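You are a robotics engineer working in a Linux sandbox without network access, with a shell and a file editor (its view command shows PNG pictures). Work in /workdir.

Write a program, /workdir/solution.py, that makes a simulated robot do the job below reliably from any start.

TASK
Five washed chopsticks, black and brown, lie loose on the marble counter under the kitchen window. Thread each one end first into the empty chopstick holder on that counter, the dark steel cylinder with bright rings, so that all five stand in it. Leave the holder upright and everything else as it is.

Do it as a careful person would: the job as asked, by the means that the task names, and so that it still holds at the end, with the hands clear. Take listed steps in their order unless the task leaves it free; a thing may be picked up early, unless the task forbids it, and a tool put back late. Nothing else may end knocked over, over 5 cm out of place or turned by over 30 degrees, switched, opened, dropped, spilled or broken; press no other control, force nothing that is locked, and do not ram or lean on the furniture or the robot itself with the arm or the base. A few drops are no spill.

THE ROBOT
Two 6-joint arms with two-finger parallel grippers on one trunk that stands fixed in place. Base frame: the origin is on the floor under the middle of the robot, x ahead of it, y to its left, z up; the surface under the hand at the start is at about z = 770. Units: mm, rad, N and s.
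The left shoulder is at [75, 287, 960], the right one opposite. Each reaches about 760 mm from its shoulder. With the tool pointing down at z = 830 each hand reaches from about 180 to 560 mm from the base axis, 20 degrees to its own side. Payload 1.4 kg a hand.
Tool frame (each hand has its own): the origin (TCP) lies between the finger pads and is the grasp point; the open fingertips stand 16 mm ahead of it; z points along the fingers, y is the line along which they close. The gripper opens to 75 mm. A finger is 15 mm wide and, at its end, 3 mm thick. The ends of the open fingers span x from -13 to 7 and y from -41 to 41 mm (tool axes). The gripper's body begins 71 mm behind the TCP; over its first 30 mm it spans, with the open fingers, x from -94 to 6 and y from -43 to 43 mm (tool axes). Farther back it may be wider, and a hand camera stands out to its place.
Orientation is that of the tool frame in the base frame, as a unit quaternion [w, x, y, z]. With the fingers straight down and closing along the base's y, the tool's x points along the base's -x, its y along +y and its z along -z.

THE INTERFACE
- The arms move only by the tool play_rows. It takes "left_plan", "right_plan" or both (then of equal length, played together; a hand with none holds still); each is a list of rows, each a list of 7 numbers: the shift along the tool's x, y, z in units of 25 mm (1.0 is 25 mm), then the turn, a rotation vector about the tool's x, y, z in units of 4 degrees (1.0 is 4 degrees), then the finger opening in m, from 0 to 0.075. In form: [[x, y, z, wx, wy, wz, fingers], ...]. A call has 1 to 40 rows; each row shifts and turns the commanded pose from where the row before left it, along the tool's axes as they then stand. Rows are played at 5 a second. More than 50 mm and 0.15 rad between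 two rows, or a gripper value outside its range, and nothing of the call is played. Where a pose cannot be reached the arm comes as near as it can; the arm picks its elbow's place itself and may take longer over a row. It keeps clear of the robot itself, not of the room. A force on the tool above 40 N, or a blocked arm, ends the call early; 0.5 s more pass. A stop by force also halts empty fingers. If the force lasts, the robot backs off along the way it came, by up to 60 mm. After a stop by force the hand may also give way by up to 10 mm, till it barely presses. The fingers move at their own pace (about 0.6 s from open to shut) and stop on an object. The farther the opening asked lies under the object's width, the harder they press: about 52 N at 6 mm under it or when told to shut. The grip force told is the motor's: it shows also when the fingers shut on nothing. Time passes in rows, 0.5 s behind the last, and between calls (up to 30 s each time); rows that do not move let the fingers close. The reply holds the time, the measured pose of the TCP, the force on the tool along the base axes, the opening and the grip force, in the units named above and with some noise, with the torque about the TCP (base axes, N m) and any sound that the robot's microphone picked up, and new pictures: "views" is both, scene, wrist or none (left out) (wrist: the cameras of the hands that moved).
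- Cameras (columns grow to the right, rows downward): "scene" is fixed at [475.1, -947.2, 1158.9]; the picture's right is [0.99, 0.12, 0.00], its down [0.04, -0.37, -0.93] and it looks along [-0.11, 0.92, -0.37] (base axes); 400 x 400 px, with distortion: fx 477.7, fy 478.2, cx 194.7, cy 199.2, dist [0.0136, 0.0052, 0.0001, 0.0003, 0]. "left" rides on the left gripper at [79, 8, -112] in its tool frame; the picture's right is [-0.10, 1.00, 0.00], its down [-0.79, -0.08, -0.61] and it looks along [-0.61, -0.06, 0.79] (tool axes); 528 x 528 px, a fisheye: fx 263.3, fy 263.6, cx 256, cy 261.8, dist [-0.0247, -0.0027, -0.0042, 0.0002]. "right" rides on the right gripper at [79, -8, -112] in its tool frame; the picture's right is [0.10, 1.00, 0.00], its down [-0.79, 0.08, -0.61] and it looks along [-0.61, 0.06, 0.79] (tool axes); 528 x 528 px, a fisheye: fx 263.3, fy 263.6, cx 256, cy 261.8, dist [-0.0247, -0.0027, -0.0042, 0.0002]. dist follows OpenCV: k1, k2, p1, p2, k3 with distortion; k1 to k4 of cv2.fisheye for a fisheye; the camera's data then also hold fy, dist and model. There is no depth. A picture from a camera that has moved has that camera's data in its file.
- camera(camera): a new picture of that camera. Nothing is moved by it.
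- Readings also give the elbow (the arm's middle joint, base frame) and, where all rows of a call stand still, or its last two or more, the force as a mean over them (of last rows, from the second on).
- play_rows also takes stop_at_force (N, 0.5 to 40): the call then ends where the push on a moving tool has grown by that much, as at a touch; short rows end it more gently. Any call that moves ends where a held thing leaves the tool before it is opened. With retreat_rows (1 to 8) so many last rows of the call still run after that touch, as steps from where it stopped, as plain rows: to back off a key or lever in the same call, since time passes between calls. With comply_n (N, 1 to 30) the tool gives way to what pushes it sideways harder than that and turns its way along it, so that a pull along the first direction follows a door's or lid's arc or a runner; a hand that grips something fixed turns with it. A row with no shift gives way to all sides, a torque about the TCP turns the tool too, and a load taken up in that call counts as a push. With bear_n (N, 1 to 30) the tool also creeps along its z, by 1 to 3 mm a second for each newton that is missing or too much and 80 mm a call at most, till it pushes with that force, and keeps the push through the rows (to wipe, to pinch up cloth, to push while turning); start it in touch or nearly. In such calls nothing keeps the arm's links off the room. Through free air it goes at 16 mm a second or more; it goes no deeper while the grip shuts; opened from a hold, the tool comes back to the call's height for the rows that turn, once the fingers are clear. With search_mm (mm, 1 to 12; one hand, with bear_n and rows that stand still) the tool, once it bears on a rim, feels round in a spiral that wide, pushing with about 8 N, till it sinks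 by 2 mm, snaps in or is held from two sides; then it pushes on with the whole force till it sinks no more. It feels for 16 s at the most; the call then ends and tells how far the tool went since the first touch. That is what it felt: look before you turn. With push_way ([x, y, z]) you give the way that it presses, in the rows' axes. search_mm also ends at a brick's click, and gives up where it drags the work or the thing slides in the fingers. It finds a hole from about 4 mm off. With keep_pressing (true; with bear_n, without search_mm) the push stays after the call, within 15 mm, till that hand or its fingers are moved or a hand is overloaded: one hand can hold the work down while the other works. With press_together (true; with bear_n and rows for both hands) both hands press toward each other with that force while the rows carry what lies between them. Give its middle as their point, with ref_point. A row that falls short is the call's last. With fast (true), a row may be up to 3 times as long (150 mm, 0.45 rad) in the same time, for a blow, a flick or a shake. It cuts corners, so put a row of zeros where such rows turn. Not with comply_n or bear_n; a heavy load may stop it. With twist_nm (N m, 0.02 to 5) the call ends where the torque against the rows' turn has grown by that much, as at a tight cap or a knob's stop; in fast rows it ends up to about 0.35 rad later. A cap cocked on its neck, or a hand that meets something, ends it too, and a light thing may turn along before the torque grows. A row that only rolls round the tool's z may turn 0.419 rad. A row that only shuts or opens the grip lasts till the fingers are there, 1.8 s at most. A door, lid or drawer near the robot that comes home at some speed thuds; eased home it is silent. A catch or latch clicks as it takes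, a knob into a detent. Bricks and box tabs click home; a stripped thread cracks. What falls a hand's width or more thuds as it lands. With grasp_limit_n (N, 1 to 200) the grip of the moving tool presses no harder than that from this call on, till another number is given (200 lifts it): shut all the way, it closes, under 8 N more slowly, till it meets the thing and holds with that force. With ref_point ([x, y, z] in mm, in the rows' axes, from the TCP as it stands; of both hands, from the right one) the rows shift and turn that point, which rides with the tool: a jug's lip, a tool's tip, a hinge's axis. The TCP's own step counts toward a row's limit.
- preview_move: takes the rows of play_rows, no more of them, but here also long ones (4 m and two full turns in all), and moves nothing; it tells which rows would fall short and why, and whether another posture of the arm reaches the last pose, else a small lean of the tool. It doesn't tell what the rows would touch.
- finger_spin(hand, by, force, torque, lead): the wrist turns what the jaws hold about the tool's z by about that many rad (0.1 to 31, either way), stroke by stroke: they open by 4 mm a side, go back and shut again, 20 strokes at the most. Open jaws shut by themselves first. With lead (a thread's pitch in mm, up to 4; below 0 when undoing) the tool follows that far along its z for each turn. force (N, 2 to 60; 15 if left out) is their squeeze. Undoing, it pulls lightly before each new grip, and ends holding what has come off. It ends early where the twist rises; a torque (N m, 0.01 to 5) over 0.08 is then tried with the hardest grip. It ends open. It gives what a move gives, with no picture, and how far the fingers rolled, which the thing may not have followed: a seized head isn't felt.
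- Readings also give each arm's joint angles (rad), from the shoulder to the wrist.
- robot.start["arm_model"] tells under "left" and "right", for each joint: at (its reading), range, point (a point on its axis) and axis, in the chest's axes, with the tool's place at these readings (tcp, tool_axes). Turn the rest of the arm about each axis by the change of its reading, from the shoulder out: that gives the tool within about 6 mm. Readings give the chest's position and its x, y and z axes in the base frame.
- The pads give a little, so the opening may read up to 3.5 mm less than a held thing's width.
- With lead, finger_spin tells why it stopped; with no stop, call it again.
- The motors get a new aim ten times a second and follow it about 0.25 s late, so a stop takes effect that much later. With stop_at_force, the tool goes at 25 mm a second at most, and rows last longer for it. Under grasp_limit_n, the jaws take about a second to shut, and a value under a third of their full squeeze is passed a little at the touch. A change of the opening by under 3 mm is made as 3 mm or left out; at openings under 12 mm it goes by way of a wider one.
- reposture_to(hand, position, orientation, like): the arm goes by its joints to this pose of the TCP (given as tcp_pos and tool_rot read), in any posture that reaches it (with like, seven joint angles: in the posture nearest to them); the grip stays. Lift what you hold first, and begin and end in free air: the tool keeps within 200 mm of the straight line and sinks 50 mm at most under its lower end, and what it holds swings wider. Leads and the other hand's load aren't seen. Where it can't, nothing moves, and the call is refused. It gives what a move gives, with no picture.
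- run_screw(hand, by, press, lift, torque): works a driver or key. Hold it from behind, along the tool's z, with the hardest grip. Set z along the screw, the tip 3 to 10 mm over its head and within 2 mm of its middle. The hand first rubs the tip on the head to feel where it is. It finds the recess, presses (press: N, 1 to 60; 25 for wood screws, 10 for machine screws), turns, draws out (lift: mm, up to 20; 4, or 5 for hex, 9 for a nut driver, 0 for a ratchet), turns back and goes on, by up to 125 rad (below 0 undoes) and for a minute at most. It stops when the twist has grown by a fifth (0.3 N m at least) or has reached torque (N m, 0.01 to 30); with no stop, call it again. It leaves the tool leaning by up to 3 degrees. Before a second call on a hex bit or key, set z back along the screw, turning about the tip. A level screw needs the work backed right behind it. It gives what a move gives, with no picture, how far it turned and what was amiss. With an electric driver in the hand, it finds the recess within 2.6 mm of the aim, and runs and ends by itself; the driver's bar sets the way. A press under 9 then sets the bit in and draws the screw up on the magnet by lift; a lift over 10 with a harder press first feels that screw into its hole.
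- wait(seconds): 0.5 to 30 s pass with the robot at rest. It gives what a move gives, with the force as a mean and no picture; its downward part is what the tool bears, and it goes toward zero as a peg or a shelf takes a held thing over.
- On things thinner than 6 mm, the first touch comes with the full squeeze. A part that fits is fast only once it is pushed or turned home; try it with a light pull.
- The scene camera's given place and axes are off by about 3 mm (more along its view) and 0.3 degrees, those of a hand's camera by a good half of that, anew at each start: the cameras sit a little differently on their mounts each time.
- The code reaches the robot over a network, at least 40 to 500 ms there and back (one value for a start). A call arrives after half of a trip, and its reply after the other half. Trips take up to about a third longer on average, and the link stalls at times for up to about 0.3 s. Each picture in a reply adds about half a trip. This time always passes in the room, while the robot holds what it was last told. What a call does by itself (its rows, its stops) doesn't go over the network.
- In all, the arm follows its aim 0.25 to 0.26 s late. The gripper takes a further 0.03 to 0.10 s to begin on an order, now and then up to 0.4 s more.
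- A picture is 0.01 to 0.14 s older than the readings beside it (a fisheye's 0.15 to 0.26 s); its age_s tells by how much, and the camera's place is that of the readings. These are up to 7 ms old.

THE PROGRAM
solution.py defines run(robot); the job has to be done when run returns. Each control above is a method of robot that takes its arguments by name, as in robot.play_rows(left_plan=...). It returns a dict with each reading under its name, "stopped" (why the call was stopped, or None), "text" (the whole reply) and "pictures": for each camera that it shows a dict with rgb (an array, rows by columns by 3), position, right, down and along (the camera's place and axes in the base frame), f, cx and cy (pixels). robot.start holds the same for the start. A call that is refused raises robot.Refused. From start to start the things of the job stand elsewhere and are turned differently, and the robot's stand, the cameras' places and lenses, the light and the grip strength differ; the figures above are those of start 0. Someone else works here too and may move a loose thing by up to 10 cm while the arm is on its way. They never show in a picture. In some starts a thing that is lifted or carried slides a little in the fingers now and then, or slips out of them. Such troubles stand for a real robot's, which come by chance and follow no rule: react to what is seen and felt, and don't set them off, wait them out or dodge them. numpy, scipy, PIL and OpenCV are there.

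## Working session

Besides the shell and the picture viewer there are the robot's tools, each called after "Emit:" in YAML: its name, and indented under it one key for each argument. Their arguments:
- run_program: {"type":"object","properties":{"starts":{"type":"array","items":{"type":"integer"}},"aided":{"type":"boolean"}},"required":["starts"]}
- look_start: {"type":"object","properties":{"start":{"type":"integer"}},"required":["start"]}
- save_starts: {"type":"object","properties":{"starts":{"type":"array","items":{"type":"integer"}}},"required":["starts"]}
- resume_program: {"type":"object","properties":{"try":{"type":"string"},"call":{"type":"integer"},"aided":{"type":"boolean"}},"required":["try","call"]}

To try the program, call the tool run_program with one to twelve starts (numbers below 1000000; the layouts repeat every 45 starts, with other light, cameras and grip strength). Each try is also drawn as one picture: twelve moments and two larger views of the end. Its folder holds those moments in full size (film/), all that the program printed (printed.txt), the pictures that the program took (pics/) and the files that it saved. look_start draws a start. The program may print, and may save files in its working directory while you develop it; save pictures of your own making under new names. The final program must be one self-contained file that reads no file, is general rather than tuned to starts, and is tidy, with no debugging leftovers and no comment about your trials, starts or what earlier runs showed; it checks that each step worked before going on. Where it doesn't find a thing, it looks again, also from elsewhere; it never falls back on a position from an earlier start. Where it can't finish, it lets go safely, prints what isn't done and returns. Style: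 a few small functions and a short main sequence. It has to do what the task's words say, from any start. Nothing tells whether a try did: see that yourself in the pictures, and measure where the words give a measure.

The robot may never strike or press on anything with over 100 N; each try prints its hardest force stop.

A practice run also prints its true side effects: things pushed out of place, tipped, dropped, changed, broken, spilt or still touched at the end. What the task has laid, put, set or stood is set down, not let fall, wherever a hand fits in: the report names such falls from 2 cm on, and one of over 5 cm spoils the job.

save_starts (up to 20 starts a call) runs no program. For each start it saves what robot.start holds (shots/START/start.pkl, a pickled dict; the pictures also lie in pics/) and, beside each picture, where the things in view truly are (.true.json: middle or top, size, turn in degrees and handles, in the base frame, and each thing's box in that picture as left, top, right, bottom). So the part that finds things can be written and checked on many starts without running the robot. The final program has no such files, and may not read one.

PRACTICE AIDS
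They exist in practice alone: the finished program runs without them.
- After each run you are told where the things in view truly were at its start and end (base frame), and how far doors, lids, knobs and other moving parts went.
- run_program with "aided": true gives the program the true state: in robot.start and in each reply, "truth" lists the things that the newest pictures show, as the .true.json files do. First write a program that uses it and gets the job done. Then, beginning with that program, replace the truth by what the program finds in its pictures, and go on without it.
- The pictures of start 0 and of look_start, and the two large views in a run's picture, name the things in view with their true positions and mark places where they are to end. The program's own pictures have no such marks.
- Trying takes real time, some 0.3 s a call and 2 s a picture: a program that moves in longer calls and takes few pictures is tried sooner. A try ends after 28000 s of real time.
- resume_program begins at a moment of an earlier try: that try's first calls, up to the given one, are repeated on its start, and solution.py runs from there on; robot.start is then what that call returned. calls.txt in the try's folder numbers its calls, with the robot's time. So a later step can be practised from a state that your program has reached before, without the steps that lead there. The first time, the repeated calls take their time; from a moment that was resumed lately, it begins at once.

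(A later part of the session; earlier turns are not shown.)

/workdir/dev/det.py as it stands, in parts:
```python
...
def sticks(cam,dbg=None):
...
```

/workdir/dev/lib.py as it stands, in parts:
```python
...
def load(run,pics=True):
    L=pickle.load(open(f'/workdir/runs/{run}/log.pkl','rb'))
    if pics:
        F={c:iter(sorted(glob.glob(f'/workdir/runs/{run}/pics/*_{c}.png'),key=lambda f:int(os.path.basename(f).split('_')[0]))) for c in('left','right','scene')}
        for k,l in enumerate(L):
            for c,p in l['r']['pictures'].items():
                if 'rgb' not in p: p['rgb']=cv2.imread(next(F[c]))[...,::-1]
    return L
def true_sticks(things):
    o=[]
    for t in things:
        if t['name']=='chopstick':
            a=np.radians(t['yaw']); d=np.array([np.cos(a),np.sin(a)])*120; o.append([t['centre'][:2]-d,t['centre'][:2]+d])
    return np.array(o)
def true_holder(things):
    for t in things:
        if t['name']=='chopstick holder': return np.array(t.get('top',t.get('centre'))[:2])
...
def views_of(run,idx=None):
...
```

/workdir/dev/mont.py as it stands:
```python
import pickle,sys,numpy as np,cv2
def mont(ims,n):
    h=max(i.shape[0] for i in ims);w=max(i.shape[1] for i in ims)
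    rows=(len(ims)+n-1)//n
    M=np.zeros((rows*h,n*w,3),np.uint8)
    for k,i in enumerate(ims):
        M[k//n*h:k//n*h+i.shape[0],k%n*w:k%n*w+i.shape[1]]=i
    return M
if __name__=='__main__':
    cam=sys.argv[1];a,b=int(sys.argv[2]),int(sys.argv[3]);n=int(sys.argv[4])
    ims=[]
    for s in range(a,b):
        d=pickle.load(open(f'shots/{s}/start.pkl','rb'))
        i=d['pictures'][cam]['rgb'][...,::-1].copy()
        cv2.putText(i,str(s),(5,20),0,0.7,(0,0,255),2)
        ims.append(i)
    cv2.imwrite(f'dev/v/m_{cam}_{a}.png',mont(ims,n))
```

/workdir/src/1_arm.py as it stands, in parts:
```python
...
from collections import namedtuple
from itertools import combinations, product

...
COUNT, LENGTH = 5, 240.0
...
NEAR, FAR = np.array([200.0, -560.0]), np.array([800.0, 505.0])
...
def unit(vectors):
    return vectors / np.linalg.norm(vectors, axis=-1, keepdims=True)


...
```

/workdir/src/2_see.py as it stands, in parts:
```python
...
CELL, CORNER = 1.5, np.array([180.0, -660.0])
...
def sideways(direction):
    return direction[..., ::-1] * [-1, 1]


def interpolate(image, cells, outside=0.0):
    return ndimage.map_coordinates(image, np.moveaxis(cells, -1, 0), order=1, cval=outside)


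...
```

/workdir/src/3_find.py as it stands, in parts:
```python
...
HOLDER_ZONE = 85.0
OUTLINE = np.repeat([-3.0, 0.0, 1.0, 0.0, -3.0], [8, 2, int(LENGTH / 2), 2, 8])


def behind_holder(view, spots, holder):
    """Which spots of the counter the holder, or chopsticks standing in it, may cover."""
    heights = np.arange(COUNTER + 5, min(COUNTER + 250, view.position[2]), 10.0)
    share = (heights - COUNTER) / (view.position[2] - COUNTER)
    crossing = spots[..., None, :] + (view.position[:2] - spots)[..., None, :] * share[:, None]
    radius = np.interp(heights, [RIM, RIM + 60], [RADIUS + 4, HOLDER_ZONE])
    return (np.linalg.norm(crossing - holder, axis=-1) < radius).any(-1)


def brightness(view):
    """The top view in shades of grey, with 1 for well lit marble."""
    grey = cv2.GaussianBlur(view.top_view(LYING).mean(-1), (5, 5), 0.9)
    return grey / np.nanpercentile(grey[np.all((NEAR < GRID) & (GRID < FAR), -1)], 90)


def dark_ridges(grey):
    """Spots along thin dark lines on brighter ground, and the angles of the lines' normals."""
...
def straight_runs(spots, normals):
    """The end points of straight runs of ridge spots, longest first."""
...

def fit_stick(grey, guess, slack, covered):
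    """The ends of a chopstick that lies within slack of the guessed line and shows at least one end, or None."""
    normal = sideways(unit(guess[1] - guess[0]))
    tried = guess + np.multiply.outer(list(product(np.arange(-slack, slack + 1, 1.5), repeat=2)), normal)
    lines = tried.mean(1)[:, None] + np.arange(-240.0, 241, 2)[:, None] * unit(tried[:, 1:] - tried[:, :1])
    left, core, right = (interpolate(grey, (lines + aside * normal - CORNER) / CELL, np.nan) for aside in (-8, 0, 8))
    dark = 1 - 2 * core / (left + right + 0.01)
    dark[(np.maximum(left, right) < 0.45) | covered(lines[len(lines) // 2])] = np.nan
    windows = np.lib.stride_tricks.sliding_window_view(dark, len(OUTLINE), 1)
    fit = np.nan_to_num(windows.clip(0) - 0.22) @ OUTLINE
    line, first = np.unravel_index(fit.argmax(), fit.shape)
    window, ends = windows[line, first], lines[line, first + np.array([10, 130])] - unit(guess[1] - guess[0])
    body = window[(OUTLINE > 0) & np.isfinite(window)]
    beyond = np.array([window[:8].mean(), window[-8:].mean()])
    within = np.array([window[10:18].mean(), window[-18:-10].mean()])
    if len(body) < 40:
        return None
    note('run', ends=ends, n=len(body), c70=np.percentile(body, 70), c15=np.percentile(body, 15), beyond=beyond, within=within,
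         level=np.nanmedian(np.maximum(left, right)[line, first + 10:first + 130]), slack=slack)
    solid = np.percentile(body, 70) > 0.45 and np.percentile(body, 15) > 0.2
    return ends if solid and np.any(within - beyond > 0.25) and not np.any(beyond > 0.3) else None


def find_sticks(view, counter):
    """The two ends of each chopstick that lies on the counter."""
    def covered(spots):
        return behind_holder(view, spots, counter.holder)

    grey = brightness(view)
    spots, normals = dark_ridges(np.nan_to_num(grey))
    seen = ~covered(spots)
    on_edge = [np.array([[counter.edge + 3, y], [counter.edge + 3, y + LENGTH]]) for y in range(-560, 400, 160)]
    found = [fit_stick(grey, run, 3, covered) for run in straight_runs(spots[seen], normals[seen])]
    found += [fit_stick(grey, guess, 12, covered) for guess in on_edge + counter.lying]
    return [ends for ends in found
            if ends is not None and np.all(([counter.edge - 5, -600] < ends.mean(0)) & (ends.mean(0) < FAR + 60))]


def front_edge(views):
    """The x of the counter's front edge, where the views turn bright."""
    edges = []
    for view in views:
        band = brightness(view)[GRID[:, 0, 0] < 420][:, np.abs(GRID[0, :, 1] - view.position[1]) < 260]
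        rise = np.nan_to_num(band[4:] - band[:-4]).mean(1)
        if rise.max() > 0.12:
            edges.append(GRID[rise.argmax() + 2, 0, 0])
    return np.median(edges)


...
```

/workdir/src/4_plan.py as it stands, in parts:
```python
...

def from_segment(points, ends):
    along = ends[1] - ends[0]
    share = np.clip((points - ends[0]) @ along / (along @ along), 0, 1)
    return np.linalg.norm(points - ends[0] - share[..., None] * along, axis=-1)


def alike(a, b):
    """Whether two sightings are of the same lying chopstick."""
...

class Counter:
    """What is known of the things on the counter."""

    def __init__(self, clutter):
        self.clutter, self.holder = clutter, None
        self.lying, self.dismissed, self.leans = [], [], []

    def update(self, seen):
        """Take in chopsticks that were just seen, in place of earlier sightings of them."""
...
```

View /workdir/dev/v/a.png

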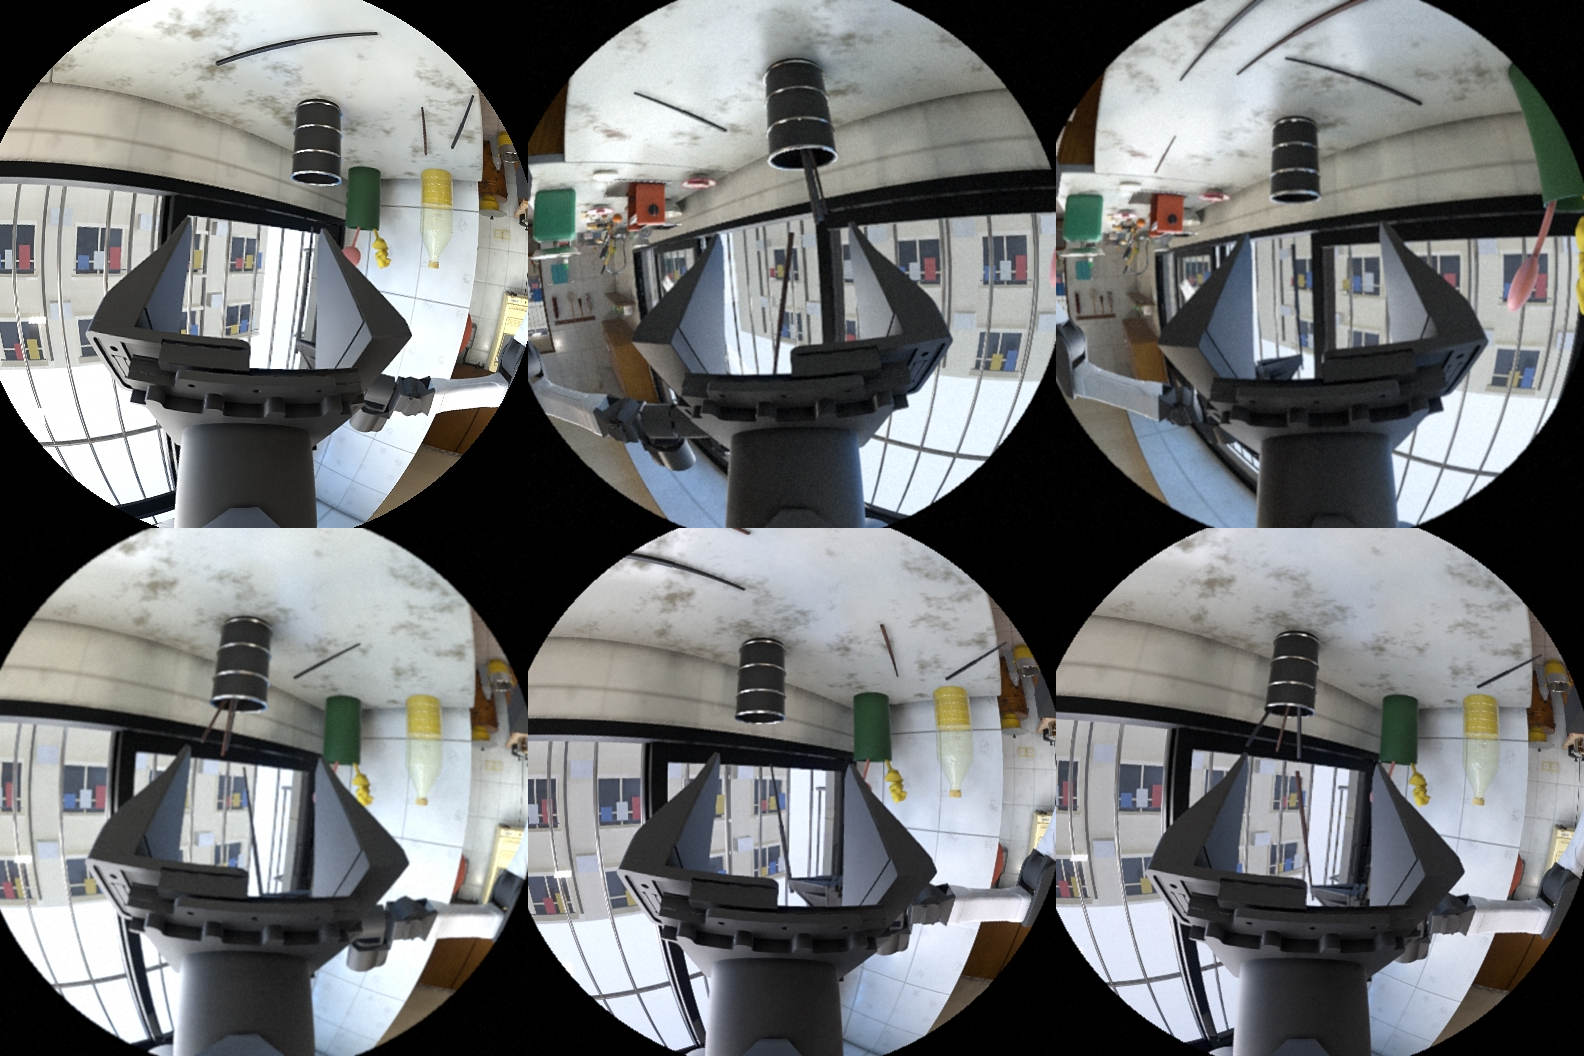

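```bash
cd /workdir && cp -r src dev/src_bak1 && python - <<'E'
import re
s=open('src/3_find.py').read()
a=s.index('def fit_stick'); b=s.index('def front_edge')
s=s[:a]+'''def fit_stick(grey, guess, slack, covered):
    """The chopstick within slack of a guessed line: its ends, and how many of them show. None if there is none."""
    normal = sideways(unit(guess[1] - guess[0]))
    tried = guess + np.multiply.outer(list(product(np.arange(-slack, slack + 1, 1.5), repeat=2)), normal)
    lines = tried.mean(1)[:, None] + np.arange(-240.0, 241, 2)[:, None] * unit(tried[:, 1:] - tried[:, :1])
    left, core, right = (interpolate(grey, (lines + aside * normal - CORNER) / CELL, np.nan) for aside in (-8, 0, 8))
    dark = 1 - 2 * core / (left + right + 0.01)
    dark[(np.maximum(left, right) < 0.45) | covered(lines[len(lines) // 2])] = np.nan
    windows = np.lib.stride_tricks.sliding_window_view(dark, len(OUTLINE), 1)
    fit = np.nan_to_num(windows.clip(0) - 0.22) @ OUTLINE - np.abs(np.linspace(-1, 1, windows.shape[1]))
    line, first = np.unravel_index(fit.argmax(), fit.shape)
    window, ends = windows[line, first], lines[line, first + np.array([10, 130])] - unit(guess[1] - guess[0])
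    body = window[(OUTLINE > 0) & np.isfinite(window)]
    beyond = np.array([window[:8].mean(), window[-8:].mean()])
    within = np.array([window[10:18].mean(), window[-18:-10].mean()])
    if len(body) < 40 or np.percentile(body, 70) < 0.47 or np.percentile(body, 15) < 0.25 or np.any(beyond > 0.3):
        return None
    return Sighting(ends, np.sum((within > 0.33) & (beyond < 0.14)))


def alike(a, b):
    """Whether two pairs of ends are those of the same lying chopstick."""
    return abs((a[1] - a[0]) @ (b[1] - b[0])) > 0.98 * LENGTH ** 2 and from_segment(a.mean(0), b) < 15


def without_repeats(sticks):
    return [ends for i, ends in enumerate(sticks) if not any(alike(ends, other) for other in sticks[:i])]


def find_sticks(view, holder, edge):
    """The two ends of each chopstick on the counter. The front edge looks like one, so there both ends must show."""
    grey, covered = brightness(view), partial(behind_holder, view, holder)
    spots, normals = dark_ridges(np.nan_to_num(grey))
    seen = ~covered(spots)
    found = [fit_stick(grey, run, 3, covered) for run in straight_runs(spots[seen], normals[seen])]
    found += [fit_stick(grey, np.array([[edge + 3, y], [edge + 3, y + LENGTH]]), 12, covered)
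              for y in range(-560, 400, 160)]
    return without_repeats([ends for ends, showing in filter(None, found) if showing > (ends[:, 0].max() < edge + 18)
                            and np.all(([edge - 5, -600] < ends.mean(0)) & (ends.mean(0) < FAR + 60))])


'''+s[b:]
s=s.replace("def behind_holder(view, spots, holder):","def behind_holder(view, holder, spots):")
s=s.replace("int(LENGTH / 2), 2, 8])\n","int(LENGTH / 2), 2, 8])\nSighting = namedtuple(\"Sighting\", \"ends showing\")\n")
s=s.replace("    return np.median(edges)","    return np.median(edges or NEAR[0])")
s=s.replace('''def behind_holder''','''def from_segment(points, ends):
    along = ends[1] - ends[0]
    share = np.clip((points - ends[0]) @ along / (along @ along), 0, 1)
    return np.linalg.norm(points - ends[0] - share[..., None] * along, axis=-1)


def behind_holder''',1)
open('src/3_find.py','w').write(s)
s=open('src/1_arm.py').read()
s=s.replace("from itertools","from functools import partial\nfrom itertools")
open('src/1_arm.py','w').write(s)
s=open('src/4_plan.py').read()
a=s.index('def from_segment'); b=s.index('class Counter')
s=s[:a]+s[b:]
open('src/4_plan.py','w').write(s)
E
cat > dev/tfind.py <<'E'
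exec(open('/workdir/dev/lib.py').read())
LAY=pickle.load(open('/workdir/dev/lay.pkl','rb'))
for run in sys.argv[1:]:
    V=views_of(run); L=load(run,False); keys=sorted(V); t0=time.time()
    edge=front_edge([V[k] for k in keys[:12]]); miss=[]; fp=[]; errs=[]; cnt={}
    for k in keys:
        v=V[k]; H=true_holder(v.truth) if true_holder(v.truth) is not None else LAY[int(run.split('start')[1])%45]['holder']
        if 'holder' in v.tags and 'stock' not in v.tags: continue
        T=true_sticks([t for t in v.truth if t['name']=='chopstick' and t['centre'][2]<780])
        hov=[n['ends'] for t,n in L[k[0]]['notes'] if t=='hover']
        def match(e): return next((u for u in T if alike(e,u) and np.linalg.norm(e.mean(0)-u.mean(0))<25),None)
        if hov:
            f=fit_stick(brightness(v),hov[0],12,partial(behind_holder,v,H))
            u=match(f.ends) if f else None
            if u is None: miss.append(k)
            else:
                e=f.ends; d=unit(e[1]-e[0]); u=u if (u[1]-u[0])@d>0 else u[::-1]
                errs.append((int(f.showing),int(round((e-u).mean(0)@d)),int(round((e-u)[0]@sideways(d)))))
            continue
        F=find_sticks(v,H,edge)
        for e in F:
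            if match(e) is None: fp.append((k,e.round().astype(int).ravel().tolist()))
        if k[0]<=22:
            for u in T: kk=tuple(u.mean(0).round().astype(int).tolist()); cnt[kk]=cnt.get(kk,0)+any(match(e) is not None and np.allclose(match(e),u) for e in F)
    print(run,'edge',edge,'seen',list(cnt.values()),'hovermiss',miss,'err',errs,'fp',fp,'%.0fs'%(time.time()-t0),flush=True)
E
nproc; ls runs | grep -E '^00[89]' | xargs -P 4 -n 1 python dev/tfind.py
```

```text
2
008_start0 edge 269.25 seen [6, 10, 9, 6, 8] hovermiss [] err [(2, 0, 2), (1, -3, 0), (2, -1, 1), (1, -5, 0), (1, 1, -5)] fp [] 11s
009_start3 edge 267.75 seen [6, 8, 9, 5, 11] hovermiss [] err [(1, -2, -2), (1, -5, 2), (1, 1, -5), (1, 1, -2), (1, 2, 1), (1, 1, 3)] fp [] 16s
008_start1 edge 267.0 seen [6, 8, 7, 7, 7] hovermiss [] err [(1, -2, 8), (1, -6, 3), (1, -5, 1), (1, -4, 2), (1, -3, 3), (1, 1, 4)] fp [] 16s
009_start2 edge 264.75 seen [7, 9, 7, 7, 8] hovermiss [] err [(1, -3, 0), (1, -3, 0), (1, -3, 1), (1, -2, -1), (1, 0, 0), (1, -10, 3), (1, -2, 4)] fp [] 27s
009_start4 edge 267.0 seen [6, 10, 9, 4, 7] hovermiss [] err [(1, -3, 2), (1, 1, 2), (1, -5, -2), (1, 5, -2), (2, -6, 0), (1, 0, 3)] fp [] 16s
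009_start6 edge 266.25 seen [9, 8, 8, 6, 8] hovermiss [] err [(1, -3, 0), (1, -2, 0), (1, -4, 0), (1, 2, 0), (1, -3, 4), (1, -8, 7)] fp [] 15s
009_start7 edge 264.75 seen [4, 7, 7, 5, 8] hovermiss [] err [(1, -3, 3), (2, 1, 7), (1, -4, 3), (1, -2, -2), (1, 3, -3), (1, -2, -1)] fp [((0, 'right'), [419, 445, 494, 673])] 12s
009_start8 edge 318.75 seen [6, 7, 8, 4, 6] hovermiss [] err [(1, 2, 2), (2, -1, 5), (1, -5, 0), (2, -1, -1), (1, -3, 0)] fp [] 14s
009_start9 edge 267.75 seen [6, 8, 7, 8, 9] hovermiss [] err [(1, -5, 0), (1, -1, 3), (1, -4, 0), (1, -1, 0), (0, -1, 2), (1, 3, 4), (1, -2, 0)] fp [] 15s
009_start5 edge 267.75 seen [8, 8, 2, 10, 9] hovermiss [] err [(1, 0, -4), (1, -1, 1), (1, 1, 2), (1, 2, 1), (0, -5, -2), (0, -7, -5), (0, -2, -3), (0, -2, -4), (0, -4, -4), (0, -9, -4), (0, -4, -3), (0, -4, -4), (0, -4, -3), (0, -2, -3)] fp [] 41s
```

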